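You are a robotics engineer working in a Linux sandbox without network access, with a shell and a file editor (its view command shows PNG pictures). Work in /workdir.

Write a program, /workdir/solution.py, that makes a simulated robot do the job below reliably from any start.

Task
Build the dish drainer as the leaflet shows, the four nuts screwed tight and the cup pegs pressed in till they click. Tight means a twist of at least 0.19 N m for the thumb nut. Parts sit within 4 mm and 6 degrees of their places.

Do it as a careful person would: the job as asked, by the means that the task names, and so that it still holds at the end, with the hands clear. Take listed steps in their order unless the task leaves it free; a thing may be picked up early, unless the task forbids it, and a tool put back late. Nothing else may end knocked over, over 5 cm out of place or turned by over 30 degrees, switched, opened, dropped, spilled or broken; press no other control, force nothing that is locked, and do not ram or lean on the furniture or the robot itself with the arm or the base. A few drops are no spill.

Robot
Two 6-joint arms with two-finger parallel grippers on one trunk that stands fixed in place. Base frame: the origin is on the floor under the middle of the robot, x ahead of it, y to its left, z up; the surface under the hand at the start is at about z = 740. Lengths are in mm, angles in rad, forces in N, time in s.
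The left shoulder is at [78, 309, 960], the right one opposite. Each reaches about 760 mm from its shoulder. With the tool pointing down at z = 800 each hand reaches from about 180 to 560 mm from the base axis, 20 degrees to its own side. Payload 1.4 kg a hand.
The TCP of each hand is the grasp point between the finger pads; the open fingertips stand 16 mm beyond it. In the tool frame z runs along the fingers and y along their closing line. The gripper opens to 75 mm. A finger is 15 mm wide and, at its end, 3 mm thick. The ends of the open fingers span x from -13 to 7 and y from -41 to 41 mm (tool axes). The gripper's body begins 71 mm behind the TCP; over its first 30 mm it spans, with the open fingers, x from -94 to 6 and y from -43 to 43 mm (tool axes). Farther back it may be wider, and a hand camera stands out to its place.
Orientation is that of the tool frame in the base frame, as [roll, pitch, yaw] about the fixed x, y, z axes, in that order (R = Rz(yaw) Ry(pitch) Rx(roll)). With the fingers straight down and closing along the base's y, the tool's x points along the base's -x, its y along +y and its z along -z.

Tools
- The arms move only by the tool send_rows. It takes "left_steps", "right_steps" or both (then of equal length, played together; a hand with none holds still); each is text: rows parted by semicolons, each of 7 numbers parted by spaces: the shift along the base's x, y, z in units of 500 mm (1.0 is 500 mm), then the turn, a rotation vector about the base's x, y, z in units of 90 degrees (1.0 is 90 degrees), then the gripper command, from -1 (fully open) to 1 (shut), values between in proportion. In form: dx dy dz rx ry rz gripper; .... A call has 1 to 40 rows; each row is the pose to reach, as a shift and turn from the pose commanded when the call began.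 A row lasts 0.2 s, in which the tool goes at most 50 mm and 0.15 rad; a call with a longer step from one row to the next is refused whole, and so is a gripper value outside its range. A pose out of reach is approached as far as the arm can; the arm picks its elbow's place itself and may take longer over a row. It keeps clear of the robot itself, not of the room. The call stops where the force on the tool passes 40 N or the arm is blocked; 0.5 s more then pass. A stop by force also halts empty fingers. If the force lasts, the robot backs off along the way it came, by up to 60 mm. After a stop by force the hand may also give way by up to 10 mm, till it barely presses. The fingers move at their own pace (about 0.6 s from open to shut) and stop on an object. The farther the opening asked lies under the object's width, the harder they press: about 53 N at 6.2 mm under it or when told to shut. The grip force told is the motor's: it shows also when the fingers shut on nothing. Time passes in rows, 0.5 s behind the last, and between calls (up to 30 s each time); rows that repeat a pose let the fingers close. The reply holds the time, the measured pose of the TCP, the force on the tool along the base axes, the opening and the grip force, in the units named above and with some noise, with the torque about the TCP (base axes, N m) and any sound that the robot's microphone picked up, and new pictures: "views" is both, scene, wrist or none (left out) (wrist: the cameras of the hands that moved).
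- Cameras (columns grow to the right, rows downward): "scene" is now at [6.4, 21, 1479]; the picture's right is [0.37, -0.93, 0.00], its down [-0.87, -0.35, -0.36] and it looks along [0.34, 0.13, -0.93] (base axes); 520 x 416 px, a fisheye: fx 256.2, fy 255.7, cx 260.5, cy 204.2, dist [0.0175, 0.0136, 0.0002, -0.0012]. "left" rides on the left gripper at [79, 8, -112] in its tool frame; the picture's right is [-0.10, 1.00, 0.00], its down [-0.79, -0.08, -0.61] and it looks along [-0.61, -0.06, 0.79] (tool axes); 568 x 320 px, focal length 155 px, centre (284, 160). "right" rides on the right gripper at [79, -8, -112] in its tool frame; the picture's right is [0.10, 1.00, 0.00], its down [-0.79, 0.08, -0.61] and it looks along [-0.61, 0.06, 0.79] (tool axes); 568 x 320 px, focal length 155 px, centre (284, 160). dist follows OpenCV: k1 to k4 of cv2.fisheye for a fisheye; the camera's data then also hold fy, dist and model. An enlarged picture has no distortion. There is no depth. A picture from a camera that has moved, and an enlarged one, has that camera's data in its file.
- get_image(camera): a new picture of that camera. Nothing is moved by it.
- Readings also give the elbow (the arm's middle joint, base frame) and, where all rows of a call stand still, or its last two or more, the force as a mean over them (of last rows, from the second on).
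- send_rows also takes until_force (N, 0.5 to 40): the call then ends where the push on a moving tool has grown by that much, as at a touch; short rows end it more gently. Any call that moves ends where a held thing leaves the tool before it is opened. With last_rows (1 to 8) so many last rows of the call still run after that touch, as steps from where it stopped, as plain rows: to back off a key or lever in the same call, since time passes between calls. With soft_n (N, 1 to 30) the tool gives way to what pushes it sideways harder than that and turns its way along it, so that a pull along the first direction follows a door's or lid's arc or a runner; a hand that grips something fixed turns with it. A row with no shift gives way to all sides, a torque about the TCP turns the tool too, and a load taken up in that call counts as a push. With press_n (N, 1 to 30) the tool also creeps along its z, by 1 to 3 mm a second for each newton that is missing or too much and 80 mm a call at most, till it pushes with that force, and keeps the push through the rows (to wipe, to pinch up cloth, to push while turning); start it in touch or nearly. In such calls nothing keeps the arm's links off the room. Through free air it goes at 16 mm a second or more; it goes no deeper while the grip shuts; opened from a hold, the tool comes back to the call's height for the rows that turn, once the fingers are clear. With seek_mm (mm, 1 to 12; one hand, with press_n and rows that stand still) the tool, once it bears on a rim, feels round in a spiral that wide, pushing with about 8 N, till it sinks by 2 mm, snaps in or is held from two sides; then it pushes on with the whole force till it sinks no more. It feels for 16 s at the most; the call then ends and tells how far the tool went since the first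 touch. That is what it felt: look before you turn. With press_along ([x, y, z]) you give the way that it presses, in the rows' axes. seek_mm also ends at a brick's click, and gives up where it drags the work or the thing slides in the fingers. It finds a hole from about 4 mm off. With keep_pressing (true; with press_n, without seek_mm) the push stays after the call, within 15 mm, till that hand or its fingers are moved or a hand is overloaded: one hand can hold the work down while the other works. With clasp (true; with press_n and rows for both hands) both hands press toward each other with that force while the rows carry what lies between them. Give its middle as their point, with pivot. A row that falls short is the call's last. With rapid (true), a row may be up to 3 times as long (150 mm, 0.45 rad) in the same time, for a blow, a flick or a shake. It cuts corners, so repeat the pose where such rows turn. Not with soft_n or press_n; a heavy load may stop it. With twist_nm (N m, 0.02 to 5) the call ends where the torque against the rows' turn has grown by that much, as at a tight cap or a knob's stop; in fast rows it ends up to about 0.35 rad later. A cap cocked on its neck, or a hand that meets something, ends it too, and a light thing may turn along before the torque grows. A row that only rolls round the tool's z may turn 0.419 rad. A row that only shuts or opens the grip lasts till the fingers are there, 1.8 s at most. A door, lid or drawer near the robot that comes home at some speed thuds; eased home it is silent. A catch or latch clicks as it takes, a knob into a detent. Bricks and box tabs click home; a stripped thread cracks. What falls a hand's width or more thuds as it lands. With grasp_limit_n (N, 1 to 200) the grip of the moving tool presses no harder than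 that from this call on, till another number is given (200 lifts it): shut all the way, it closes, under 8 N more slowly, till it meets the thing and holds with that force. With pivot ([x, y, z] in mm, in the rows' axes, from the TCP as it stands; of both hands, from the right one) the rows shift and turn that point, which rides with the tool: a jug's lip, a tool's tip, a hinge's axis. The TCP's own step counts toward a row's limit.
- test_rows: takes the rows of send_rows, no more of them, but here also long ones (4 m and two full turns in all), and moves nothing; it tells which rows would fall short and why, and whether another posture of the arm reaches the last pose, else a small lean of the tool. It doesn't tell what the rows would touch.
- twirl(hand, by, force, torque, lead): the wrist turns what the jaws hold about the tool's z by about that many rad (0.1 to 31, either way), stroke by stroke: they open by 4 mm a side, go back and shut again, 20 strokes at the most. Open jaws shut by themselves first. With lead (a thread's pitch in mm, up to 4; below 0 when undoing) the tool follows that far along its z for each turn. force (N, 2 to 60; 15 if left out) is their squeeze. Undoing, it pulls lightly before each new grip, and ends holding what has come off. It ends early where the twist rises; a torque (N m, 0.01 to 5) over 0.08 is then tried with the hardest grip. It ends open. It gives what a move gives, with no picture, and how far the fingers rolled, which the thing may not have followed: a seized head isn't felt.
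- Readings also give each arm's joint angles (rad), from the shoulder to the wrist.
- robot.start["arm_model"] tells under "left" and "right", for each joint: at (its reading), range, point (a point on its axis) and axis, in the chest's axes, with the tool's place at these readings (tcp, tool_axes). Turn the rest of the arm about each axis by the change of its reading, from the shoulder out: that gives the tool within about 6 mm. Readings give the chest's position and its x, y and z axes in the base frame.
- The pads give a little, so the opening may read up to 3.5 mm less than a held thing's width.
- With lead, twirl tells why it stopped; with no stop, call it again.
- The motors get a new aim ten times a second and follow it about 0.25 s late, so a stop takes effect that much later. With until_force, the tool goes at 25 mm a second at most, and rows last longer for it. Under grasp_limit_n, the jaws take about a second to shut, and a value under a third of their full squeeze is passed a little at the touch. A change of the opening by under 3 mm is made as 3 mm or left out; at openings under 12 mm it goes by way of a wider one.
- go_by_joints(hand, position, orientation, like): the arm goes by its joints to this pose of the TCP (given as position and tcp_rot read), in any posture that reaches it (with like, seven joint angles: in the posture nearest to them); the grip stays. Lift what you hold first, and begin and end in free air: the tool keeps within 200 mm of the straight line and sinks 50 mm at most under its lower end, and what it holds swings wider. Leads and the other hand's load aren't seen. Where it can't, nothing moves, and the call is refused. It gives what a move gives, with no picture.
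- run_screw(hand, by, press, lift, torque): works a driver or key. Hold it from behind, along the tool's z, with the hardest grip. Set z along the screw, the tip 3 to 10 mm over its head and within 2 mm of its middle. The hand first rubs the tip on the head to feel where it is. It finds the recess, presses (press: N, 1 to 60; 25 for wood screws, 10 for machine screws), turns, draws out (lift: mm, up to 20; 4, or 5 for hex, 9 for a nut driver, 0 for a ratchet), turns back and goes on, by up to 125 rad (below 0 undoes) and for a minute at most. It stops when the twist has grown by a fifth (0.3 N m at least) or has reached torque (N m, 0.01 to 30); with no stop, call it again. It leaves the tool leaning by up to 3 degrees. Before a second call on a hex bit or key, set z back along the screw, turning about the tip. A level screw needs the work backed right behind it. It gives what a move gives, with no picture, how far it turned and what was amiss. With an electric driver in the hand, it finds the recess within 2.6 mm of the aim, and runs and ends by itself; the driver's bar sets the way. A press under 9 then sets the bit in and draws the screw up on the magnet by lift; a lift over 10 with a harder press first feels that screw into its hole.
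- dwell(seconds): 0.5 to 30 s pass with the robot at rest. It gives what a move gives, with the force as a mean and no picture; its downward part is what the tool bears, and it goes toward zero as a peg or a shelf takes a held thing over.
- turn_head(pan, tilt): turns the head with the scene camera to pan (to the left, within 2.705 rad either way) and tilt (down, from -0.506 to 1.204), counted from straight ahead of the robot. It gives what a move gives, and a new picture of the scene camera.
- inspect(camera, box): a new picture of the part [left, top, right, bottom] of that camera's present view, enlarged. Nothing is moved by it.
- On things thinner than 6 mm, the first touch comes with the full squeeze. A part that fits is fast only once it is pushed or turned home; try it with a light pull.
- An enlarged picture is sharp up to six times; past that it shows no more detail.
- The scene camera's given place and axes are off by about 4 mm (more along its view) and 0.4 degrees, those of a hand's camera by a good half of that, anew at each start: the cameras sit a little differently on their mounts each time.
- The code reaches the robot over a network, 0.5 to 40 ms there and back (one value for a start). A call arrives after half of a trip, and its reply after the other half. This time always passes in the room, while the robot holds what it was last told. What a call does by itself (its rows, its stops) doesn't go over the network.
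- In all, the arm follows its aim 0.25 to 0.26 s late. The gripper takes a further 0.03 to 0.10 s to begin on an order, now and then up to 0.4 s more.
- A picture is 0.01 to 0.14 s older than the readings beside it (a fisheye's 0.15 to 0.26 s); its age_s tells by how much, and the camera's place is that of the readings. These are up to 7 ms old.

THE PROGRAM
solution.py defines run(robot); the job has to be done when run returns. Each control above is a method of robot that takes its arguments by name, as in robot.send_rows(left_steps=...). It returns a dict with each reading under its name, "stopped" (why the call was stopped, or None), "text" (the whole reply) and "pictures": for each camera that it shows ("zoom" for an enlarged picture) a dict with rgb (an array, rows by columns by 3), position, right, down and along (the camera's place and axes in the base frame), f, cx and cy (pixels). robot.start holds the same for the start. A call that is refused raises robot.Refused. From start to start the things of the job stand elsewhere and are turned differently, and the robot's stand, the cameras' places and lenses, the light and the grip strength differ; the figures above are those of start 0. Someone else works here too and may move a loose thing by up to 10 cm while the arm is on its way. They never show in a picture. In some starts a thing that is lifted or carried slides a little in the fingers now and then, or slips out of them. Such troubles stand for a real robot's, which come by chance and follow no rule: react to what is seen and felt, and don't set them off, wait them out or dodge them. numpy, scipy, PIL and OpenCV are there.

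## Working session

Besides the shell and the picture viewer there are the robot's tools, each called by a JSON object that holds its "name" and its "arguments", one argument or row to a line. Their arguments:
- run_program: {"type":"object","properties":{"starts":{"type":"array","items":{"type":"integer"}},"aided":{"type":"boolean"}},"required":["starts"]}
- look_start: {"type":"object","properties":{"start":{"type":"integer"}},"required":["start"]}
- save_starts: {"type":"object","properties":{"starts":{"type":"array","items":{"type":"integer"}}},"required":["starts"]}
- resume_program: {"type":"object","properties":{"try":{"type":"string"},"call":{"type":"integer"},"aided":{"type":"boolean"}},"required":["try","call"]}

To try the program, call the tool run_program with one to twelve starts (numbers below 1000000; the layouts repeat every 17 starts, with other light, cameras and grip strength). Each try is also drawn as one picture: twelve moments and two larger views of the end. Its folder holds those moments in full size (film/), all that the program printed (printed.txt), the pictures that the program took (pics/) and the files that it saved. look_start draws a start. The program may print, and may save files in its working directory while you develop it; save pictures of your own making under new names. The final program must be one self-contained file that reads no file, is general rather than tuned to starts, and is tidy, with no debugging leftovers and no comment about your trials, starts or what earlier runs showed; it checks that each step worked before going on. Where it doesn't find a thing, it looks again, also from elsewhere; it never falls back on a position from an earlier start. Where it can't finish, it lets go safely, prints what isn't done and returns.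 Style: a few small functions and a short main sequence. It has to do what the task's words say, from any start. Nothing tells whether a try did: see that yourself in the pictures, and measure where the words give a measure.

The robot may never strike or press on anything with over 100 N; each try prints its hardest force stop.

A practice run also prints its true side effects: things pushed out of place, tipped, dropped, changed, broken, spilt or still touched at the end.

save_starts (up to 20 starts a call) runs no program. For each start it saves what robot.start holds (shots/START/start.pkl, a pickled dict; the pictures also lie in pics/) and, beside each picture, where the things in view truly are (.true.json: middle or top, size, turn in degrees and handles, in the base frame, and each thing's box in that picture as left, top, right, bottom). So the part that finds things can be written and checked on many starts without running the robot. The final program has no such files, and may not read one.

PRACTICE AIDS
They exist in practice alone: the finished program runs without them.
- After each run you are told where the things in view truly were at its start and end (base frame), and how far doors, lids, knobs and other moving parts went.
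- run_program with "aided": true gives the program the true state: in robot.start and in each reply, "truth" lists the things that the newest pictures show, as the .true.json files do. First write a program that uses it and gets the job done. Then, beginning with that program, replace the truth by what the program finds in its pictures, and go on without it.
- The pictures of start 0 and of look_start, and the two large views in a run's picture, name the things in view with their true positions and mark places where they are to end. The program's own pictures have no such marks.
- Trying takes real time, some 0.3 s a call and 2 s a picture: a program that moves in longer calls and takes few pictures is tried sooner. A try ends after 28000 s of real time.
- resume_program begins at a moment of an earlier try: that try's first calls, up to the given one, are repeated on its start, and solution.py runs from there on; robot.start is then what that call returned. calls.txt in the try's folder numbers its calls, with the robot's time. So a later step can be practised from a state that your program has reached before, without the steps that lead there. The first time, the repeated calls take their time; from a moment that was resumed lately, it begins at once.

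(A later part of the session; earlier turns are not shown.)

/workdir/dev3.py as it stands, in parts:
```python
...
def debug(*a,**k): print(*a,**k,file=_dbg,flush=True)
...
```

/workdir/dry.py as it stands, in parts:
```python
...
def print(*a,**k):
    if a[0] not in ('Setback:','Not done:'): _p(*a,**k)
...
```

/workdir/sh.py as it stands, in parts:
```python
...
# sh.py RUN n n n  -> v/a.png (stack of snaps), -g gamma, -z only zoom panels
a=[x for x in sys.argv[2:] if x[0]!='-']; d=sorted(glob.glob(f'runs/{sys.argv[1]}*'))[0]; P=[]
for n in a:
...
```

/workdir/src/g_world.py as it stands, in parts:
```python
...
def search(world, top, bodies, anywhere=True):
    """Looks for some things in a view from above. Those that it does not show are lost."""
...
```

{"name": "run_program", "arguments": {
  "starts": [0,1,7,13],
  "aided": true
}}

```text
start 0: the program ran to its end; ended at 1737 s after 930 calls; force stops 0; side effects: none; picture: runs/039_start0/film.png
truly, at the start (base frame, mm): drainer base middle [475.0, -50.0, 761.0], turned -90.0 degrees; drainer rail middle [548.0, 179.0, 750.0], turned 0.0 degrees; drainer rail middle [256.0, 239.0, 750.0], turned 91.0 degrees; tall hoop middle [508.0, -307.0, 806.0], turned 0.0 degrees; tall hoop middle [466.0, -307.0, 806.0], turned 0.0 degrees; tall hoop middle [424.0, -307.0, 806.0], turned 0.0 degrees; low hoop middle [382.0, -307.0, 788.0], turned 0.0 degrees; low hoop middle [340.0, -308.0, 788.0], turned 0.0 degrees; low hoop middle [298.0, -308.0, 788.0], turned 0.0 degrees; cutlery pot middle [519.0, -424.0, 780.0], turned -160.0 degrees; pot divider middle [634.0, -321.0, 790.0], turned 112.0 degrees; thumb nut middle [648.0, -67.0, 747.0], turned -29.0 degrees; thumb nut middle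 [357.0, 166.0, 747.0], turned 50.0 degrees; thumb nut middle [277.0, 22.0, 747.0], turned 33.0 degrees; thumb nut middle [272.0, -152.0, 747.0], turned 106.0 degrees; cup peg middle [407.0, 302.0, 795.0], turned -89.0 degrees
truly, at the end (base frame, mm): drainer base middle [350.0, -54.0, 761.0], turned -91.0 degrees; drainer rail middle [348.0, -54.0, 759.0], turned -91.0 degrees; drainer rail middle [428.0, -55.0, 759.0], turned 89.0 degrees; tall hoop middle [508.0, -307.0, 806.0], turned 0.0 degrees; tall hoop middle [466.0, -307.0, 806.0], turned 0.0 degrees; tall hoop middle [424.0, -307.0, 806.0], turned 0.0 degrees; low hoop middle [382.0, -307.0, 788.0], turned 0.0 degrees; low hoop middle [340.0, -308.0, 788.0], turned 0.0 degrees; low hoop middle [298.0, -308.0, 788.0], turned 0.0 degrees; cutlery pot middle [519.0, -424.0, 780.0], turned -160.0 degrees; pot divider middle [634.0, -321.0, 790.0], turned 112.0 degrees; thumb nut middle [648.0, -67.0, 747.0], turned -29.0 degrees; thumb nut middle [350.0, 71.0, 776.0], turned -65.0 degrees; thumb nut middle [359.0, -198.0, 772.0], turned 44.0 degrees; thumb nut middle [430.0, 69.0, 776.0], turned -44.0 degrees; cup peg middle [407.0, 302.0, 795.0], turned -89.0 degrees
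Setback: the nut is not where it was
Setback: no rail is to be found
Setback: no rail is to be found
Setback: no rail is to be found
Not done: ['nut', 'tall hoop', 'tall hoop', 'tall hoop', 'low hoop', 'low hoop', 'low hoop', 'peg', 'peg', 'peg', 'pot', 'divider'] 1
real time 899

start 1: the program ran to its end; ended at 3769 s after 1870 calls; force stops 0; side effects: drainer hoop is still touched; picture: runs/039_start1/film.png
truly, at the start (base frame, mm): drainer base middle [505.0, -83.0, 761.0], turned -91.0 degrees; drainer rail middle [454.0, 111.0, 750.0], turned 2.0 degrees; drainer rail middle [445.0, 158.0, 750.0], turned 0.0 degrees; tall hoop middle [542.0, -337.0, 806.0], turned -3.0 degrees; tall hoop middle [500.0, -335.0, 806.0], turned -3.0 degrees; tall hoop middle [458.0, -333.0, 806.0], turned -3.0 degrees; low hoop middle [416.0, -330.0, 788.0], turned -3.0 degrees; low hoop middle [374.0, -328.0, 788.0], turned -3.0 degrees; low hoop middle [332.0, -326.0, 788.0], turned -3.0 degrees; cutlery pot middle [610.0, -414.0, 780.0], turned 2.0 degrees; pot divider middle [435.0, -479.0, 790.0], turned 97.0 degrees; thumb nut middle [341.0, -33.0, 747.0], turned 12.0 degrees; thumb nut middle [289.0, -200.0, 747.0], turned -22.0 degrees; thumb nut middle [274.0, -335.0, 747.0], turned 119.0 degrees; thumb nut middle [311.0, -481.0, 747.0], turned 58.0 degrees; cup peg middle [392.0, 230.0, 795.0], turned -52.0 degrees
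truly, at the end (base frame, mm): drainer base middle [391.0, -73.0, 761.0], turned -92.0 degrees; drainer rail middle [468.0, -75.0, 759.0], turned -92.0 degrees; drainer rail middle [389.0, -73.0, 759.0], turned -92.0 degrees; tall hoop middle [542.0, -337.0, 806.0], turned -3.0 degrees; tall hoop middle [500.0, -335.0, 806.0], turned -3.0 degrees; tall hoop middle [124.0, -533.0, 949.0], turned -167.0 degrees; low hoop middle [416.0, -330.0, 788.0], turned -3.0 degrees; low hoop middle [374.0, -328.0, 788.0], turned -3.0 degrees; low hoop middle [332.0, -326.0, 788.0], turned -3.0 degrees; cutlery pot middle [610.0, -414.0, 780.0], turned 2.0 degrees; pot divider middle [435.0, -479.0, 790.0], turned 97.0 degrees; thumb nut middle [385.0, -198.0, 776.0], turned -17.0 degrees; thumb nut middle [464.0, -201.0, 776.0], turned 162.0 degrees; thumb nut middle [473.0, 49.0, 776.0], turned -82.0 degrees; thumb nut middle [393.0, 52.0, 776.0], turned 53.0 degrees; cup peg middle [392.0, 230.0, 795.0], turned -52.0 degrees
Setback: the nut is not where it was
Setback: the tall hoop does not go into its place
Setback: the tall hoop does not go into its place
Setback: the tall hoop does not go into its place
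Not done: ['tall hoop', 'tall hoop', 'tall hoop', 'low hoop', 'low hoop', 'low hoop', 'peg', 'peg', 'peg', 'pot', 'divider'] 0
real time 2022

start 7: the program ran to its end; ended at 2066 s after 1034 calls; force stops 0; side effects: drainer divider on the floor; picture: runs/039_start7/film.png
truly, at the start (base frame, mm): drainer base middle [454.0, -39.0, 761.0], turned -90.0 degrees; drainer rail middle [496.0, 149.0, 750.0], turned 2.0 degrees; drainer rail middle [435.0, 206.0, 750.0], turned 0.0 degrees; tall hoop middle [510.0, -281.0, 806.0], turned -2.0 degrees; tall hoop middle [468.0, -280.0, 806.0], turned -2.0 degrees; tall hoop middle [426.0, -279.0, 806.0], turned -2.0 degrees; low hoop middle [385.0, -278.0, 788.0], turned -2.0 degrees; low hoop middle [343.0, -276.0, 788.0], turned -2.0 degrees; low hoop middle [301.0, -275.0, 788.0], turned -2.0 degrees; cutlery pot middle [512.0, -418.0, 780.0], turned 32.0 degrees; pot divider middle [218.0, -196.0, 790.0], turned -175.0 degrees; thumb nut middle [298.0, 72.0, 747.0], turned 105.0 degrees; thumb nut middle [271.0, -72.0, 747.0], turned -85.0 degrees; thumb nut middle [229.0, 269.0, 747.0], turned 7.0 degrees; thumb nut middle [256.0, 124.0, 747.0], turned 68.0 degrees; cup peg middle [338.0, 326.0, 795.0], turned -111.0 degrees
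truly, at the end (base frame, mm): drainer base middle [332.0, -48.0, 761.0], turned -89.0 degrees; drainer rail middle [330.0, -48.0, 759.0], turned -89.0 degrees; drainer rail middle [410.0, -47.0, 759.0], turned -89.0 degrees; tall hoop middle [510.0, -281.0, 806.0], turned -2.0 degrees; tall hoop middle [468.0, -280.0, 806.0], turned -2.0 degrees; tall hoop middle [426.0, -279.0, 806.0], turned -2.0 degrees; low hoop middle [385.0, -278.0, 788.0], turned -2.0 degrees; low hoop middle [343.0, -276.0, 788.0], turned -2.0 degrees; low hoop middle [301.0, -275.0, 788.0], turned -2.0 degrees; cutlery pot middle [512.0, -418.0, 780.0], turned 32.0 degrees; thumb nut middle [329.0, 77.0, 776.0], turned -12.0 degrees; thumb nut middle [432.0, -367.0, 747.0], turned 155.0 degrees; thumb nut middle [409.0, 78.0, 776.0], turned -121.0 degrees; thumb nut middle [411.0, -172.0, 782.0], turned -12.0 degrees; cup peg middle [338.0, 326.0, 795.0], turned -111.0 degrees; cup peg middle [389.0, 306.0, 795.0], turned -111.0 degrees
Setback: the divider sits askew in the left hand
Setback: the divider is not where it was
Setback: the nut is not where it was
Setback: no rail is to be found
Not done: ['nut', 'tall hoop', 'tall hoop', 'tall hoop', 'low hoop', 'low hoop', 'low hoop', 'peg', 'peg', 'peg', 'pot', 'divider'] 1
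real time 991

start 13: the program ran to its end; ended at 945 s after 443 calls; force stops 1, the hardest at 41 N; side effects: none; picture: runs/039_start13/film.png
truly, at the start (base frame, mm): drainer base middle [441.0, 44.0, 761.0], turned -90.0 degrees; drainer rail middle [377.0, 247.0, 750.0], turned -1.0 degrees; drainer rail middle [339.0, 314.0, 750.0], turned -3.0 degrees; tall hoop middle [537.0, -197.0, 806.0], turned -3.0 degrees; tall hoop middle [495.0, -195.0, 806.0], turned -3.0 degrees; tall hoop middle [453.0, -193.0, 806.0], turned -3.0 degrees; low hoop middle [411.0, -191.0, 788.0], turned -3.0 degrees; low hoop middle [369.0, -190.0, 788.0], turned -3.0 degrees; low hoop middle [327.0, -188.0, 788.0], turned -3.0 degrees; cutlery pot middle [583.0, -338.0, 780.0], turned 149.0 degrees; pot divider middle [303.0, -333.0, 790.0], turned -114.0 degrees; thumb nut middle [316.0, 419.0, 747.0], turned 18.0 degrees; thumb nut middle [240.0, -199.0, 747.0], turned 89.0 degrees; thumb nut middle [207.0, -314.0, 747.0], turned 49.0 degrees; thumb nut middle [228.0, -122.0, 747.0], turned -130.0 degrees; cup peg middle [415.0, 404.0, 795.0], turned -95.0 degrees
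truly, at the end (base frame, mm): drainer base middle [426.0, 61.0, 761.0], turned -61.0 degrees; drainer rail middle [495.0, 99.0, 759.0], turned -61.0 degrees; drainer rail middle [424.0, 59.0, 759.0], turned -61.0 degrees; tall hoop middle [540.0, -199.0, 806.0], turned 1.0 degrees; tall hoop middle [498.0, -200.0, 806.0], turned 1.0 degrees; tall hoop middle [455.0, -200.0, 806.0], turned 0.0 degrees; low hoop middle [414.0, -200.0, 788.0], turned 0.0 degrees; low hoop middle [371.0, -201.0, 788.0], turned 0.0 degrees; low hoop middle [329.0, -201.0, 788.0], turned 0.0 degrees; cutlery pot middle [583.0, -338.0, 780.0], turned 149.0 degrees; pot divider middle [303.0, -333.0, 790.0], turned -114.0 degrees; thumb nut middle [434.0, 208.0, 779.0], turned -51.0 degrees; thumb nut middle [240.0, -199.0, 747.0], turned 89.0 degrees; thumb nut middle [207.0, -314.0, 747.0], turned 49.0 degrees; thumb nut middle [228.0, -122.0, 747.0], turned -130.0 degrees; cup peg middle [415.0, 404.0, 795.0], turned -95.0 degrees
Setback: a nut does not get tight
Setback: no rail is to be found
Setback: no rail is to be found
Setback: no rail is to be found
Not done: ['nut', 'nut', 'nut', 'tall hoop', 'tall hoop', 'tall hoop', 'low hoop', 'low hoop', 'low hoop', 'peg', 'peg', 'peg', 'pot', 'divider'] 1
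real time 470
```

```bash
cd /workdir && cat > dbg.sh <<'E'
# dbg.sh RUN[_startS] [grep -v pattern] : compact debug log
python - "$@" <<'P'
import sys,glob,re
t=open(sorted(glob.glob(f'runs/{sys.argv[1]}')+glob.glob(f'runs/{sys.argv[1]}_*'))[0]+'/debug.txt').read()
t=re.sub(r'\n   \[(s\d+) c(\d+)\]',r' \1c\2',t); t=t.replace('-0. ','0 ').replace(' 0. ',' 0 ').replace('-0.]','0]'); t=re.sub(r'(?<=\S) +',' ',t).replace('[ ','[').replace(' ]',']').replace("'",'').replace('  lower ','').replace('  stroke ','')
t=re.sub(r'Traceback.*\n(?=  File.*\n.*\n(.*\n)?\S)','',t,flags=re.S)
L=[l for l in t.split('\n') if not (len(sys.argv)>2 and re.search(sys.argv[2],l))]
print('\n'.join(L))
P
E
cat sh.py; bash dbg.sh 039_start0 '^ *look|miss|lifted|share|^check|^find' | cut -c1-420
```

```text
import sys,glob,cv2,numpy as np
# sh.py RUN n n n  -> v/a.png (stack of snaps), -g gamma, -z only zoom panels
a=[x for x in sys.argv[2:] if x[0]!='-']; d=sorted(glob.glob(f'runs/{sys.argv[1]}*'))[0]; P=[]
for n in a:
    im=cv2.imread(f'{d}/s{int(n):03d}.jpg')
    ps=[im] if im.shape[0]!=320 else [im[:,i:i+568] for i in range(0,im.shape[1],568)]
    P+=ps[-1:] if '-z' in sys.argv else ps
if '-g' in sys.argv: P=[(255*(p/255.)**.55).astype(np.uint8) for p in P]
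h=max(p.shape[0] for p in P); w=max(p.shape[1] for p in P); c=2 if len(P)<=4 or w>600 or ('-z' not in sys.argv) else 3
M=np.zeros((h*((len(P)+c-1)//c),w*c,3),np.uint8)
for k,p in enumerate(P): M[k//c*h:k//c*h+p.shape[0],k%c*w:k%c*w+p.shape[1]]=p
cv2.imwrite('v/a.png',M)
camera [-0.1 -0.7 3.1 0.2 -0.2 -0.3] [np.float64(1.0), np.float64(0.9912280701754386)]
zero [13.6 -3.4 5.3 -23.7 34.1 -2.6] [-9.2 4.5 -0.2]
camera [0.1 1.3 3.9 -0.3 -0.1 -0.8] [np.float64(0.9811320754716981), np.float64(0.991869918699187)]
zero [13.4 -7.3 7.9 -62.3 6.5 21.3] [-15.8 -1.7 0.2]
CHECKPOINT rail 101
shift [-130. -20. 0.] [nut, nut]
  grip nut 25.4 [2. -4.1 2.4] [0.9 -1.9 -0.6 12.4 4.4 1.8]
6.2 0 1.1; lower 0.0 0 2.0; lower -3.0 0 5.0; lower -3.8 1 15.5;
  grip nut 25.4 [1.5 -1.9 -0.6] [-0.7 0 -0.2 -2.5 0.8 0.1]
6.4 0 1.6; lower 1.0 0 1.7; lower -2.0 0 6.0; lower -2.9 1 17.3;
pull [np.float64(0.0), np.float64(1.0569122930706218)] [16.1 -108. 0] [16.1 -108. 0]
  grip rim 3.8 [0.2 -0.5 2.4] [-0.1 -0.2 -0.2 -0.7 -2.3 -2.2]
  pulled [5.3 3.4 -3.1] 3.8 [-128.2 -18.3 -0.1]
CHECKPOINT rail2 195
plan rail 0.34940474238285296 left [251.1 242.6 740.] [0 78. 8.8]
  grip rail 24.0 [1.2 -0.2 0.4] [0.3 0.1 0.1 1.4 -2.5 -2.2]
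32.9 0 -1.2; lower 29.4 0 -1.4; lower 25.8 0 -3.1; lower 22.2 0 1.5; lower 19.7 0 1.1; lower 19.2 1 7.3; lower 19.6 2 4.8; lower 18.2 0 1.5; lower 16.0 0 1.5; lower 14.7 0 4.2; lower 13.4 0 4.6; lower 12.4 1 4.8; lower 10.4 0 -0.4; lower 8.7 0 2.1; lower 7.5 1 3.2; lower 6.2 0 1.0; lower 5.0 1 3.8; lower 3.5 0 0.4; lower 3.3 1 2.2;
  seated [-1.8 0.3 4.3 -3.5 34.9 -0.9]
CHECKPOINT rail1 256
plan rail 0.26676859572163747 left [542.1 184.3 740.] [0 -2. 8.8]
  grip rail 24.0 [-0.9 0.4 0.7] [-0.3 0 0.4 1.9 -1.5 3.]
32.0 0 -1.2; lower 27.6 0 -1.8; lower 23.1 0 -1.7; lower 19.0 0 0.3; lower 14.0 0 0.2; lower 9.2 0 -0.2; lower 5.2 0 0.6; lower 1.9 0 1.6; lower 1.3 1 2.7;
  seated [-0.7 -0.1 1.3 -3.3 6.8 -0.7]
CHECKPOINT nut 302
shift [0. 0 0.] []
CHECKPOINT nut4 302
plan nut 0.0 left [301. 151.5 740.] [-125. 78. 35.]
  grip nut 25.4 [1.2 0.3 0.6] [0 0.4 0.3 0.5 0.1 -0.1]
7.7 0 -1.3; lower 4.3 0 -1.5; lower 1.6 0 0.8; lower 1.3 1 2.9;
  seated [-1.8 -0.2 1.5 -4. 7.9 4.2]
CHECKPOINT nut3s 343
strokes 1.1538461538461537 [0 72. -84.]
24.6 155.0 [-17. -19. 1.] False; stroke 24.3 156.0 [6. 22. 4.] False; stroke 24.6 156.0 [-6. -4. 4.] False; stroke 24.8 155.0 [-7. -17. 5.] False; stroke 25.1 155.0 [-2. 4. 6.] False; stroke 25.1 155.0 [-6. -6. 7.] False; stroke 24.6 155.0 [5. -1. 5.] False; stroke 24.6 156.0 [13. -6. 5.] False; stroke 24.6 155.0 [-3. -36. 3.] False; stroke 24.6 155.0 [-5. -5. 7.] False; stroke 24.8 155.0 [-2. 4. 7.] False; stroke 25
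  turns 6.084176167019541 base [1.3 -0.5 0 0 0 4.6]
CHECKPOINT nut3 432
plan nut 0.0 left [351.5 170.1 740.] [-125. -2. 35.]
  grip nut 25.1 [-0.3 -0.3 -0.3] [-0.4 0.4 0.5 1.5 3.3 -0.8]
7.8 0 2.0; lower 7.0 1 8.0; lower 6.9 2 8.3; lower 2.0 0 -1.6; lower 0.9 1 6.0;
  seated [-1.7 -0.5 1.3 -0.6 7.6 -3.5]
CHECKPOINT nut2s 475
strokes 1.1538461538461537 [0 66. -90.]
24.6 155.0 [-4. 0 6.] False; stroke 24.6 156.0 [-1. -1. 9.] False; stroke 24.8 155.0 [1. -7. 6.] False; stroke 25.1 156.0 [2. 3. 2.] False; stroke 24.8 156.0 [-9. -16. 4.] False; stroke 24.6 155.0 [2. 9. 3.] False; stroke 24.6 156.0 [-3. -2. 1.] False; stroke 24.6 156.0 [0. 4. 6.] False; stroke 24.6 156.0 [4. -15. 5.] False; stroke 24.8 156.0 [3. 5. 6.] False; stroke 25.1 156.0 [0. 0 3.] False; stroke 25.1 156.0 [-4.
  turns 6.12515129875575 base [-2.5 0.4 0 0 0 -16.1]
25.1 1.0 [-3. -10. -12.] True; stroke 24.3 18.0 [15. 17. 21.] False; look {nut: 0.62, base: 0.99} wrist:[0 -0.1 -0.3 -1.3 -2.3 -0.8] base:[-0.5 -0.3 0 0 0 0.1] nut:[0.5 -0.3 -0.2 0.1 0.9 0.3] s45c575
  turns 6.176655776809435 base [-0.5 -0.3 0 0 0 0.1]
24.3 17.0 [12. -3. -10.] True; stroke 24.6 17.0 [6. 16. 27.] False; look {nut: 0.62, base: 0.99} wrist:[0 0 0 0.5 -1.4 -0.1] base:[-0.3 0.1 0 0 0 -2.2] nut:[0.6 -0.2 -0.2 0.2 0.7 0.3] s46c587
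  turns 6.271936942086208 base [-0.3 0.1 0 0 0 -2.2]
25.1 0.0 [3. -15. -5.] True; stroke 24.6 18.0 [-4. -14. 30.] False; look {nut: 0.65, base: 0.99} wrist:[0 0 0 0.1 -1. 0.6] base:[0 0.3 0 0 0 0.9] nut:[0.6 -0.2 -0.2 0 0.9 0.1] s47c599
  turns 6.32349161673109 base [0 0.3 0 0 0 0.9]
25.1 1.0 [-14. -13. -9.] True; stroke 24.6 18.0 [-12. -7. 25.] False; look {nut: 0.65, base: 1.0} wrist:[0.1 0 -0.2 1.2 1.2 0.5] base:[-0.3 0.3 0 0 0 -0.1] nut:[0.6 -0.2 -0.2 -0.1 1.1 0.1] s48c611
  turns 6.376986412918882 base [-0.3 0.3 0 0 0 -0.1]
24.6 20.0 [13. 13. -24.] True; stroke 24.6 18.0 [0 -5. 20.] False; look {nut: 0.64, base: 0.99} wrist:[0 0 0.2 -0.1 -1.7 -0.1] base:[-0.4 0 0 0 0 -0.5] nut:[0.6 -0.2 -0.2 -0.2 1.2 0] s49c623
  turns 6.480772435208086 base [-0.4 0 0 0 0 -0.5]
25.1 0.0 [2. -12. -1.] True; stroke 24.6 18.0 [19. 9. 16.] False; look {nut: 0.7, base: 1.0} wrist:[0 0 0.1 0.4 1. 0] base:[-0.1 -0.1 0 0 0 1.8] nut:[0.7 -0.2 -0.2 -0.3 1.2 0] s50c635
  turns 6.53243013137423 base [-0.1 -0.1 0 0 0 1.8]
25.1 1.0 [2. 9. -3.] True; stroke 24.6 19.0 [-12. -12. 23.] False; look {nut: 0.65, base: 1.0} wrist:[0.1 0 -0.1 -0.2 0.1 0.4] base:[-0.3 0.3 0 0 0 0.5] nut:[0.6 -0.3 -0.2 -0.3 1.4 -0.1] s51c647
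  turns 6.586846187311454 base [-0.3 0.3 0 0 0 0.5]
24.8 1.0 [7. 5. 0.] True; stroke 24.6 18.0 [-2. -16. 19.] False; look {nut: 0.71, base: 1.0} wrist:[0.1 0 0.2 -1.5 0.5 0.2] base:[-0.4 0.3 0 0 0 -1.8] nut:[0.7 -0.1 -0.2 -0.3 1.2 0] s52c659
  turns 6.640747469491604 base [-0.4 0.3 0 0 0 -1.8]
24.8 0.0 [-11. -8. -4.] True; stroke 24.6 19.0 [-1. 7. 16.] False; look {nut: 0.72, base: 1.0} wrist:[-0.1 0 -0.2 2.1 0.2 -1.] base:[0.5 -0.5 0 0 0 -2.7] nut:[0.7 -0.1 -0.2 0.2 0.8 -0.3] s53c671
  turns 6.693316899201433 base [0.5 -0.5 0 0 0 -2.7]
25.1 0.0 [3. 4. -6.] True; stroke 24.6 19.0 [-9. -6. 15.] False; look {nut: 0.74, base: 1.0} wrist:[0.1 0 0.1 -1. 0.3 1.] base:[-0.5 0.6 0 0 0 0.6] nut:[0.7 -0.1 -0.2 -0.2 1.3 -0.2] s54c683
  turns 6.746394877144843 base [-0.5 0.6 0 0 0 0.6]
24.8 1.0 [-11. -8. 2.] True; stroke 24.6 19.0 [-5. -13. 11.] False; look {nut: 0.71, base: 1.0} wrist:[0 0 0 1. 0.4 -0.1] base:[0.1 -0.1 0 0 0 0.1] nut:[0.7 -0.1 -0.2 -0.1 1.1 -0.3] s55c695
  turns 6.801233714894299 base [0.1 -0.1 0 0 0 0.1]
24.8 0.0 [-2. -6. -1.] True; stroke 24.6 19.0 [-6. -7. 18.] False; look {nut: 0.7, base: 1.0} wrist:[0 0 0.1 1.1 -0.7 -0.5] base:[-0.2 -0.1 0 0 0 -3.4] nut:[0.7 -0.1 -0.2 0 1.1 -0.4] s56c707
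  turns 6.854594069823999 base [-0.2 -0.1 0 0 0 -3.4]
24.8 0.0 [16. -4. 0.] True; stroke 24.6 19.0 [-7. -9. 19.] False; look {nut: 0.71, base: 0.99} wrist:[0.1 0.1 -0.2 -0.3 0.8 0.9] base:[-0.2 0.8 0 0 0 -5.4] nut:[0.7 -0.1 -0.2 0.1 1. -0.3] s57c719
  turns 6.908218926662752 base [-0.2 0.8 0 0 0 -5.4]
24.8 -0.0 [11. -6. -1.] True; stroke 24.8 2.0 [-14. -20. 1.] True; look {nut: 0.69, base: 0.93} wrist:[0.2 0 0.1 -0.7 -1.1 0.6] base:[-1.5 0.3 0 0 0 4.1] nut:[0.6 -0.2 -0.2 0.6 0.7 -0.4] s58c731
  turns 6.912268357008952 base [-1.5 0.3 0 0 0 4.1]
CHECKPOINT nut2 732
plan nut 0.6633890475354989 left [320.7 251. 740.] [125. -2. 35.]
  grip nut 25.4 [0.4 0.3 0.2] [0.3 0.6 0.5 2.9 -0.8 0.9]
8.3 1 0.8; lower 7.9 2 2.4; lower 8.7 3 3.3; lower 8.0 4 1.9; lower 8.1 5 3.2; lower 8.3 6 0.9;
  seated [3.4 -1.8 7.1 15.9 -11.6 -2.8]
8.7 1 2.8; lower 8.6 2 3.5; lower 8.5 3 4.1; lower 8.5 4 3.6; lower 8.4 5 2.4; lower 8.6 6 2.2;
  seated [2.3 -2.1 8.9 1.9 -21.2 -9.6]
8.7 0 1.9; lower 8.3 1 3.8; lower 8.0 2 5.6; lower 8.5 3 4.2; lower 8.0 4 3.2; lower 7.6 5 4.7; lower 7.7 6 5.2;
  seated [5.7 -1.4 8.8 2.5 -12.2 0.7]
8.1 0 3.6; lower 7.1 1 5.1; lower 3.1 0 0.3; lower 2.3 1 5.2;
  seated [-5.1 0.3 2.7 3.3 10.5 1.9]
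9.0 0 3.6; lower 8.5 1 3.6; lower 8.0 2 5.9; lower 8.5 3 5.9; lower 8.8 4 3.3; lower 8.1 5 3.0; lower 8.0 6 5.0;
  seated [8. -2.2 9. -1.3 -2.7 -3.2]
8.7 0 0.4; lower 4.9 0 -0.5; lower 2.3 0 1.7; lower 2.1 1 4.6;
  seated [-5.1 0.2 2.7 0.7 12.6 6.7]
7.1 0 0.7; lower 2.1 0 0.5; lower -1.2 0 -1.4; lower -3.4 0 2.1; lower -3.9 1 5.9;
  seated [10.5 -2.3 -3.4 2.6 -5.7 -0.2]
SETBACK the nut is not where it was [<lambda>, build, add_part, carry, give, look_at] 890
CHECKPOINT rail0s 906
SETBACK no rail is to be found [<lambda>, build, add_part] 906
CHECKPOINT rail0s 917
SETBACK no rail is to be found [<lambda>, build, add_part] 917
CHECKPOINT rail0s 928
SETBACK no rail is to be found [<lambda>, build, add_part] 928
TILTS [(thumb nut, [359.0, -198.0, 772.0], 47)]
```

View /workdir/runs/039_start0/film.png

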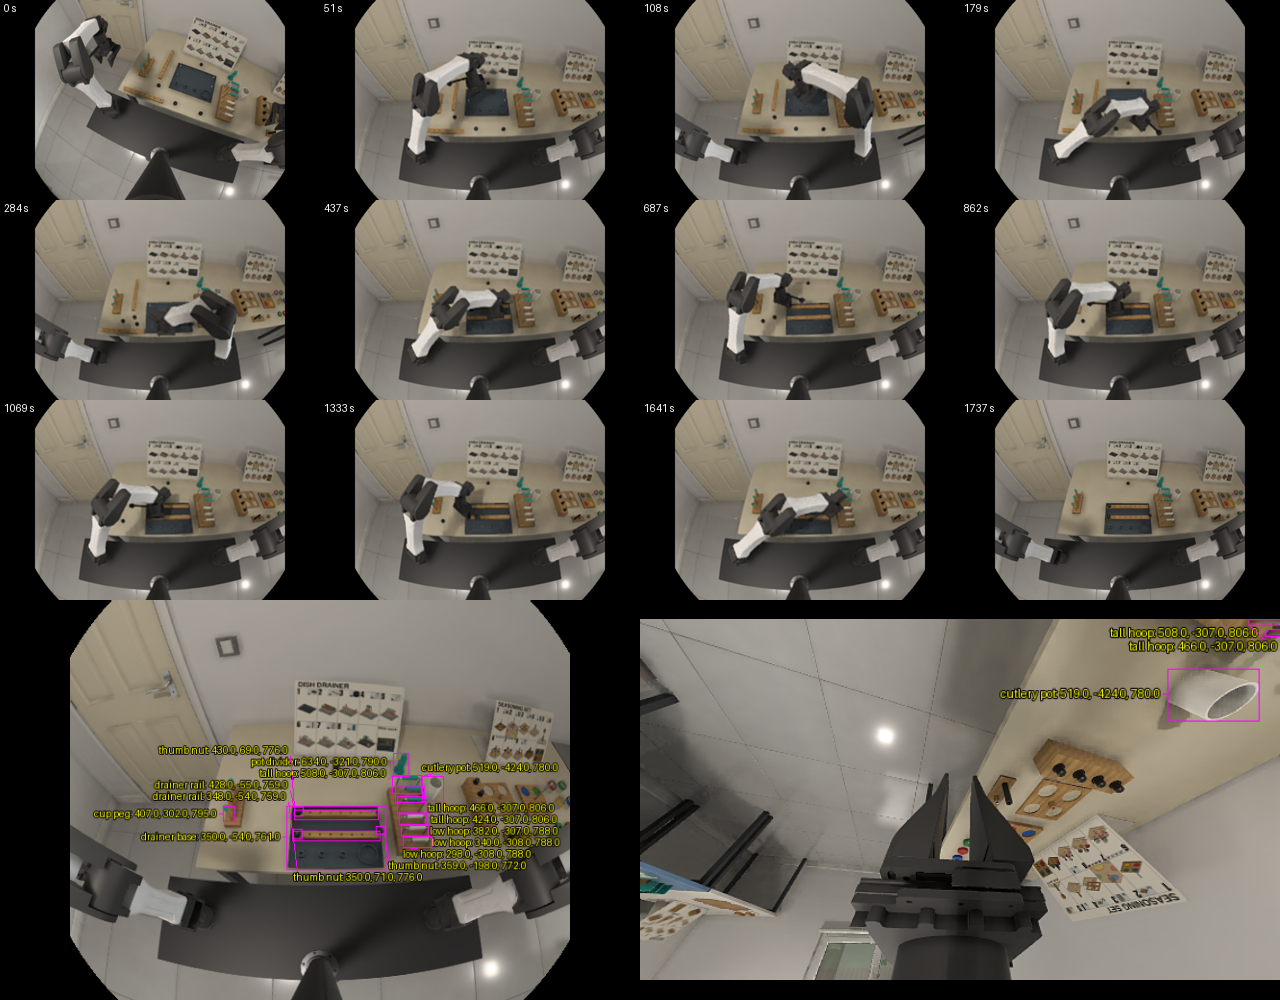

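```bash
cd /workdir && sed -i "s#glob.glob(f'runs/{sys.argv\[1\]}\*'))\[0\]#glob.glob(f'runs/{sys.argv[1]}')+glob.glob(f'runs/{sys.argv[1]}_*'))[0]#" sh.py && bash dbg.sh 039_start0 | awk '/CHECKPOINT nut2 732/,/CHECKPOINT rail0s 917/' | cut -c1-230 | sed 's/ lower//g' | head -90
```

```text
CHECKPOINT nut2 732
plan nut 0.6633890475354989 left [320.7 251. 740.] [125. -2. 35.]
  look {nut: 0.8} wrist:[-0.3 0 -0.2 -0.4 -5.2 1.1] nut:[-0.9 -0.6 0 0 0 0] s59c737
  look {nut: 0.8} wrist:[0.1 0 0 -0.1 -0.5 0.8] nut:[0.5 0.2 0 0 0 0] s60c741
  grip nut 25.4 [0.4 0.3 0.2] [0.3 0.6 0.5 2.9 -0.8 0.9]
  lifted 24.8 [1.9 0.2 -1.7]
  look {nut: 0.84, base: 0.79, rail: 0.89} wrist:[1. 1.1 1. 2. 21.9 3.7] pinch:[-0.9 0.1 0 -0.1 -0.4 0.1] base:[0.9 -0.7 0 0 0 0.4] rail:[-0.2 0.1 -0.1 0 0.2 0.1] rail:[0 -0.2 0 0 0.1 -0.3] s61c751
  miss [-2.3 2.4 1.4 -0.1 14.3 -6.3]
  look {nut: 0.77, base: 0.78, rail: 0.92} wrist:[0.3 0.3 0.6 1.1 0.7 -0.1] pinch:[-0.8 0.1 0 0.1 -6.3 0] base:[0.2 -0.3 0 0 0 -0.8] rail:[-0.1 0 -0.1 0 0.1 0] rail:[0 -0.1 -0.1 0 0.1 -0.2] s62c755
  miss [0.2 1.2 -1.2 -1.5 -5.2 -2.9]
  look {nut: 0.84, base: 0.78, rail: 0.9} wrist:[0.2 0.2 0.1 0.3 -0.9 -1.3] pinch:[-1. 0.1 0 -0.1 3.7 0.1] base:[0.2 -0.1 0 0 0 -0.8] rail:[-0.1 0 -0.1 0 0.1 0] rail:[0 -0.1 0 0 0.1 -0.1] s63c759
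  miss [-0.3 0.4 -0.6 -4.1 10.7 2.9]
8.3 1 0.8; 7.9 2 2.4; 8.7 3 3.3; 8.0 4 1.9; 8.1 5 3.2; 8.3 6 0.9;
  look {nut: 0.82, base: 0.94, rail: 0.91} wrist:[0.7 -1.8 1.5 -13. -7.8 4.7] pinch:[-1.1 0.1 0 -0.2 8.1 0.1] base:[-1. 1.5 0 0 0 3.3] rail:[0.1 -0.1 -0.1 0 0 -0.1] rail:[-0.1 0 -0.1 0 0.3 -0.1] s64c768
  seated [3.4 -1.8 7.1 15.9 -11.6 -2.8]
  look {nut: 0.8, base: 0.83, rail: 0.89} wrist:[-0.4 0.6 -1.3 8. 7.8 -1.5] pinch:[-1.1 0.1 0 -0.2 9.2 0.1] base:[0.5 -0.4 0 0 0 0.3] rail:[-0.1 0.1 0 0 0 0.1] rail:[0 0 0 0 0 -0.1] s65c771
  miss [0.8 -1.7 10.8 6.5 0.4 -4.6]
  look {nut: 0.8, base: 0.79, rail: 0.9} wrist:[-0.1 0.8 -0.4 3.6 -1.2 -2.3] pinch:[-1.1 0.1 0 -0.2 5.6 0.1] base:[0.5 -0.7 0 0 0 -2.1] rail:[-0.1 0 0 0 0 0] rail:[0 0 0 0 0 -0.1] s66c775
  miss [0.3 1.7 -0.1 -4.8 -3.6 1.9]
  look {nut: 0.85, base: 0.79, rail: 0.92} wrist:[0.1 0.5 -0.1 1.5 -1.6 -1.] pinch:[-1.1 0.1 0 -0.2 8.8 0.1] base:[0.4 -0.4 0 0 0 -1.3] rail:[-0.1 0 0 0 0 0] rail:[0 0 0 0 0 -0.1] s67c779
  miss [0.2 0.6 0.9 -4.1 3. 4.8]
8.7 1 2.8; 8.6 2 3.5; 8.5 3 4.1; 8.5 4 3.6; 8.4 5 2.4; 8.6 6 2.2;
  look {nut: 0.83, base: 0.76, rail: 0.89} wrist:[-0.2 -0.9 -0.3 -1.2 -0.2 1.1] pinch:[-1. 0.1 0 -0.1 0.4 0.1] base:[-0.4 0.7 0 0 0 2.4] rail:[0 -0.1 -0.1 0 0 -0.1] rail:[0 0 0 0 0 0] s68c788
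  seated [2.3 -2.1 8.9 1.9 -21.2 -9.6]
  look {nut: 0.8, base: 0.83, rail: 0.9} wrist:[0.1 0.1 0.4 0.4 2.4 -0.6] pinch:[-1.1 0.1 0 -0.2 9.5 0.1] base:[0 -0.1 0 0 0 -0.7] rail:[0 0 0 0 0 0.] rail:[0 0 0.1 0 0 0] s69c791
  miss [-0.3 -1.8 10.2 2.3 -6.7 -8.1]
  look {nut: 0.83, base: 0.82, rail: 0.91} wrist:[-0.1 0.5 -0.1 1.8 -2.2 -0.7] pinch:[-1.1 0.1 0 -0.2 9.6 0.1] base:[0.3 -0.4 0 0 0 -1.2] rail:[0 0 0 0 0 0] rail:[0 -0.1 0 0 0 -0.1] s70c795
  miss [1.2 0.5 0.7 -3.2 -2.9 -2.1]
  look {nut: 0.83, base: 0.79, rail: 0.91} wrist:[0.1 0.1 0.1 -1.5 0.8 0.7] pinch:[-1. 0.1 0 -0.2 1.9 0.1] base:[0.1 0 0 0 0 -0.1] rail:[0 0 0 0 0 0] rail:[0 0 0 0 0 0] s71c799
  miss [-0.3 0.8 -1. -1.7 -6. 3.1]
8.7 0 1.9; 8.3 1 3.8; 8.0 2 5.6; 8.5 3 4.2; 8.0 4 3.2; 7.6 5 4.7; 7.7 6 5.2;
  look {nut: 0.84, base: 0.79, rail: 0.91} wrist:[-0.5 -0.3 -0.7 0.5 -1.8 0.6] pinch:[-1. 0.1 0 -0.2 5.6 0.1] base:[-0.3 0.3 0 0 0 1.1] rail:[0 0 0 0 0 0] rail:[0 0 0 0 0 -0.1] s72c809
  seated [5.7 -1.4 8.8 2.5 -12.2 0.7]
  look {nut: 0.8, base: 0.84, rail: 0.9} wrist:[0.6 -0.1 0.8 0.2 1.8 -0.2] pinch:[-1.1 0.1 0 -0.2 10.2 0.1] base:[0 0.2 0 0 0 0.6] rail:[0 0 0 0 0 0] rail:[0 0 0 0 -0.1 0] s73c812
  miss [7.9 -1.4 9.4 0.5 -3.8 1.2]
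  look {nut: 0.82, base: 0.76, rail: 0.91} wrist:[-0.1 0.2 0.2 0 2. 0.5] pinch:[-1. 0.1 0 -0.1 4.9 0.1] base:[-0.1 -0.3 0 0 0 -0.8] rail:[0 0 0 0 -0.1 0] rail:[0 0 0 0 0 -0.1] s74c816
  miss [-0.6 0.7 -1.4 -0.2 -2. 1.1]
  look {nut: 0.83, base: 0.8, rail: 0.88} wrist:[-0.2 0.5 -0.6 2. -2.2 -1.5] pinch:[-1.1 0.1 0 -0.3 7.6 0.2] base:[0.3 -0.4 0 0 0 -1.3] rail:[0 0 0 0 0 0.] rail:[0 0 0 0 0 -0.1] s75c820
  miss [1.7 0.7 2.2 -2.5 -1.6 2.9]
8.1 0 3.6; 7.1 1 5.1; 3.1 0 0.3; 2.3 1 5.2;
  look {nut: 0.76, base: 0.72, rail: 0.98} wrist:[0.1 -0.3 -0.4 -3.8 0.5 0] pinch:[-1.1 0.1 0 -0.1 10.1 0.1] base:[0.1 0.3 0 0 0 0.3] rail:[0 0 0 0 0 0] rail:[0 0 0 0 0 -0.1] s76c827
  seated [-5.1 0.3 2.7 3.3 10.5 1.9]
  look {nut: 0.84, base: 0.78, rail: 0.88} wrist:[-0.2 0.7 0.9 0.7 -0.6 -4.] pinch:[-1.2 0.1 -0.1 -0.3 8.3 0.1] base:[-0.1 -0.9 0 0 0 -5.1] rail:[0 0 0 0 -0.1 0.1] rail:[-0.1 0 0 0 0 0] s77c830
  miss [-8.1 1.6 10.3 -6.1 4. 10.3]
  look {nut: 0.86, base: 0.87, rail: 0.93} wrist:[0.1 0.3 0.1 1.5 -1.8 0.2] pinch:[-1.2 0.1 -0.1 0 6.7 0] base:[0.2 -0.3 0 0 0 -0.5] rail:[0 0 0 0 -0.1 0] rail:[0 0 0 0 0 -0.1] s78c834
  miss [1.5 0.5 0.9 -2. -3.9 -3.2]
  look {nut: 0.83, base: 0.81, rail: 0.92} wrist:[-0.1 -0.1 0 -1.3 0.8 1.3] pinch:[-1. 0.1 0 0.1 -5.2 0] base:[-0.1 0 0 0 0 0.3] rail:[0 0 0 0 0 0] rail:[0 0 0 0 0 0] s79c838
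  miss [-0.8 0 -0.8 -0.5 -13.3 0.9]
9.0 0 3.6; 8.5 1 3.6; 8.0 2 5.9; 8.5 3 5.9; 8.8 4 3.3; 8.1 5 3.0; 8.0 6 5.0;
  look {nut: 0.85, base: 0.83, rail: 0.91} wrist:[-0.4 -0.8 -0.7 0.5 -1.8 0.8] pinch:[-1.1 0.1 -0.1 -0.1 7.1 0.1] base:[-0.5 0.7 0 0 0 2.7] rail:[0 -0.1 0 0 0 -0.1] rail:[0 0 0 0 0 0] s80c848
  seated [8. -2.2 9. -1.3 -2.7 -3.2]
  look {nut: 0.78, base: 0.85, rail: 0.92} wrist:[0.7 -0.1 1. 0.4 1.4 -1.] pinch:[-1.1 0.1 0 -0.2 6. 0.1] base:[0.1 0.1 0 0 0 0.1] rail:[0 0 0 0 0 0] rail:[0 0 0 0 0 0] s81c851
  miss [12.1 -2.7 8.8 -3.8 1.6 -3.6]
  look {nut: 0.81, base: 0.72, rail: 0.9} wrist:[-0.4 0 -0.2 -0.6 2.9 0.1] pinch:[-1.1 0.1 -0.1 -0.1 4.5 0.1] base:[-0.2 -0.1 0 0 0 -0.8] rail:[0 0 0 0 0 0.] rail:[0 0 0 0 0 -0.1] s82c855
  miss [-1.4 0.5 -1.8 0.3 6.1 -0.7]
  look {nut: 0.86, base: 0.77, rail: 0.93} wrist:[0.1 0.3 0.1 0.1 -0.8 -0.5] pinch:[-1. 0.1 0 0 -0.6 0] base:[0.2 -0.3 0 0 0 -0.9] rail:[0 0 0 0 0 0.] rail:[0 0 0 0 0 -0.1] s83c859
  miss [1.4 0.7 0.7 -1. -6.8 2.1]
8.7 0 0.4; 4.9 0 -0.5; 2.3 0 1.7; 2.1 1 4.6;
  look {nut: 0.78, base: 0.72, rail: 0.99} wrist:[-0.5 0.2 -0.6 -3.6 0.6 -1.1] pinch:[-1.1 0.1 0 -0.1 9.4 0.1] base:[-0.1 -0.3 0 0 0 -2.5] rail:[0 0 0 0 0 0.] rail:[0 -0.1 0 0 0.1 -0.2] s84c866
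  seated [-5.1 0.2 2.7 0.7 12.6 6.7]
  look {nut: 0.82, base: 0.71, rail: 0.89} wrist:[0.3 0 0.6 1.7 1.7 0.8] pinch:[-1.1 0.1 0 -0.1 12.1 0.1] base:[0 0 0 0 0 0.7] rail:[0 0 0 0 -0.1 0] rail:[-0.1 0.1 0 0 0 0.1] s85c869
  miss [-13.3 1. 9.4 -2.1 13.1 3.6]
  look {nut: 0.82, base: 0.89, rail: 0.93} wrist:[0.2 0.4 0.2 1.1 -4.2 -0.5] pinch:[-1.1 0.1 0 -0.1 10. 0.1] base:[0.2 -0.3 0 0 0 -0.9] rail:[0 0 0 0 0 0] rail:[0 0 0 0 0 0] s86c873
  miss [1.3 1.1 0.3 -3.2 -8.1 -0.6]
  look {nut: 0.84, base: 0.85, rail: 0.92} wrist:[0.2 -0.1 0 0.5 -0.9 0.6] pinch:[-1.1 0.1 0 0.1 10.1 0] base:[0.1 0.2 0 0 0 1.1] rail:[0 0 0 0 0 0] rail:[0 0 0 0 0 -0.1] s87c877
  miss [-0.4 -0.1 -0.3 -1. -4.1 3.9]
7.1 0 0.7; 2.1 0 0.5; -1.2 0 -1.4; -3.4 0 2.1; -3.9 1 5.9;
  look {nut: 0.76, base: 0.74, rail: 0.93} wrist:[-0.5 -0.6 -0.3 -3.6 1.5 0.6] pinch:[-1.1 0.1 0 0 8.9 0.1] base:[-0.6 0.4 0 0 0 0.3] rail:[0 -0.1 -0.1 0 0 0] rail:[0 0 0 0 0 -0.1] s88c885
  seated [10.5 -2.3 -3.4 2.6 -5.7 -0.2]
  look {nut: 0.35, base: 0.84} wrist:[0.8 -0.2 1.5 -6.5 2.7 3.] base:[-0.5 1.1 0 0 0 7.4] nut:[0 0.5 -0.1 -1.3 0.9 0] s89c890
SETBACK the nut is not where it was [<lambda>, build, add_part, carry, give, look_at] 890
check base 0.61 [347. -51. 740.]
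check hoop holder 0.43 [401.1 -302.3 740.]
check peg holder 0.74 [455.7 307.7 740.]
check divider 0.73 [631.5 -315.1 740.]
check pot 0.66 [518.7 -419.5 740.]
check nut 0.79 [642.5 -61.2 740.] s90c906
CHECKPOINT rail0s 906
SETBACK no rail is to be found [<lambda>, build, add_part] 906
check base 0.63 [347. -51. 740.]
check hoop holder 0.41 [401.1 -302.3 740.]
check peg holder 0.73 [455.7 307.7 740.]
check divider 0.75 [631.6 -315.2 740.]
check pot 0.67 [518.7 -419.5 740.]
check nut 0.83 [642.6 -61.3 740.] s91c917
CHECKPOINT rail0s 917
```

```bash
cd /workdir && python sh.py 039_start0 63 64 76 88
```

```text
(no output)
```

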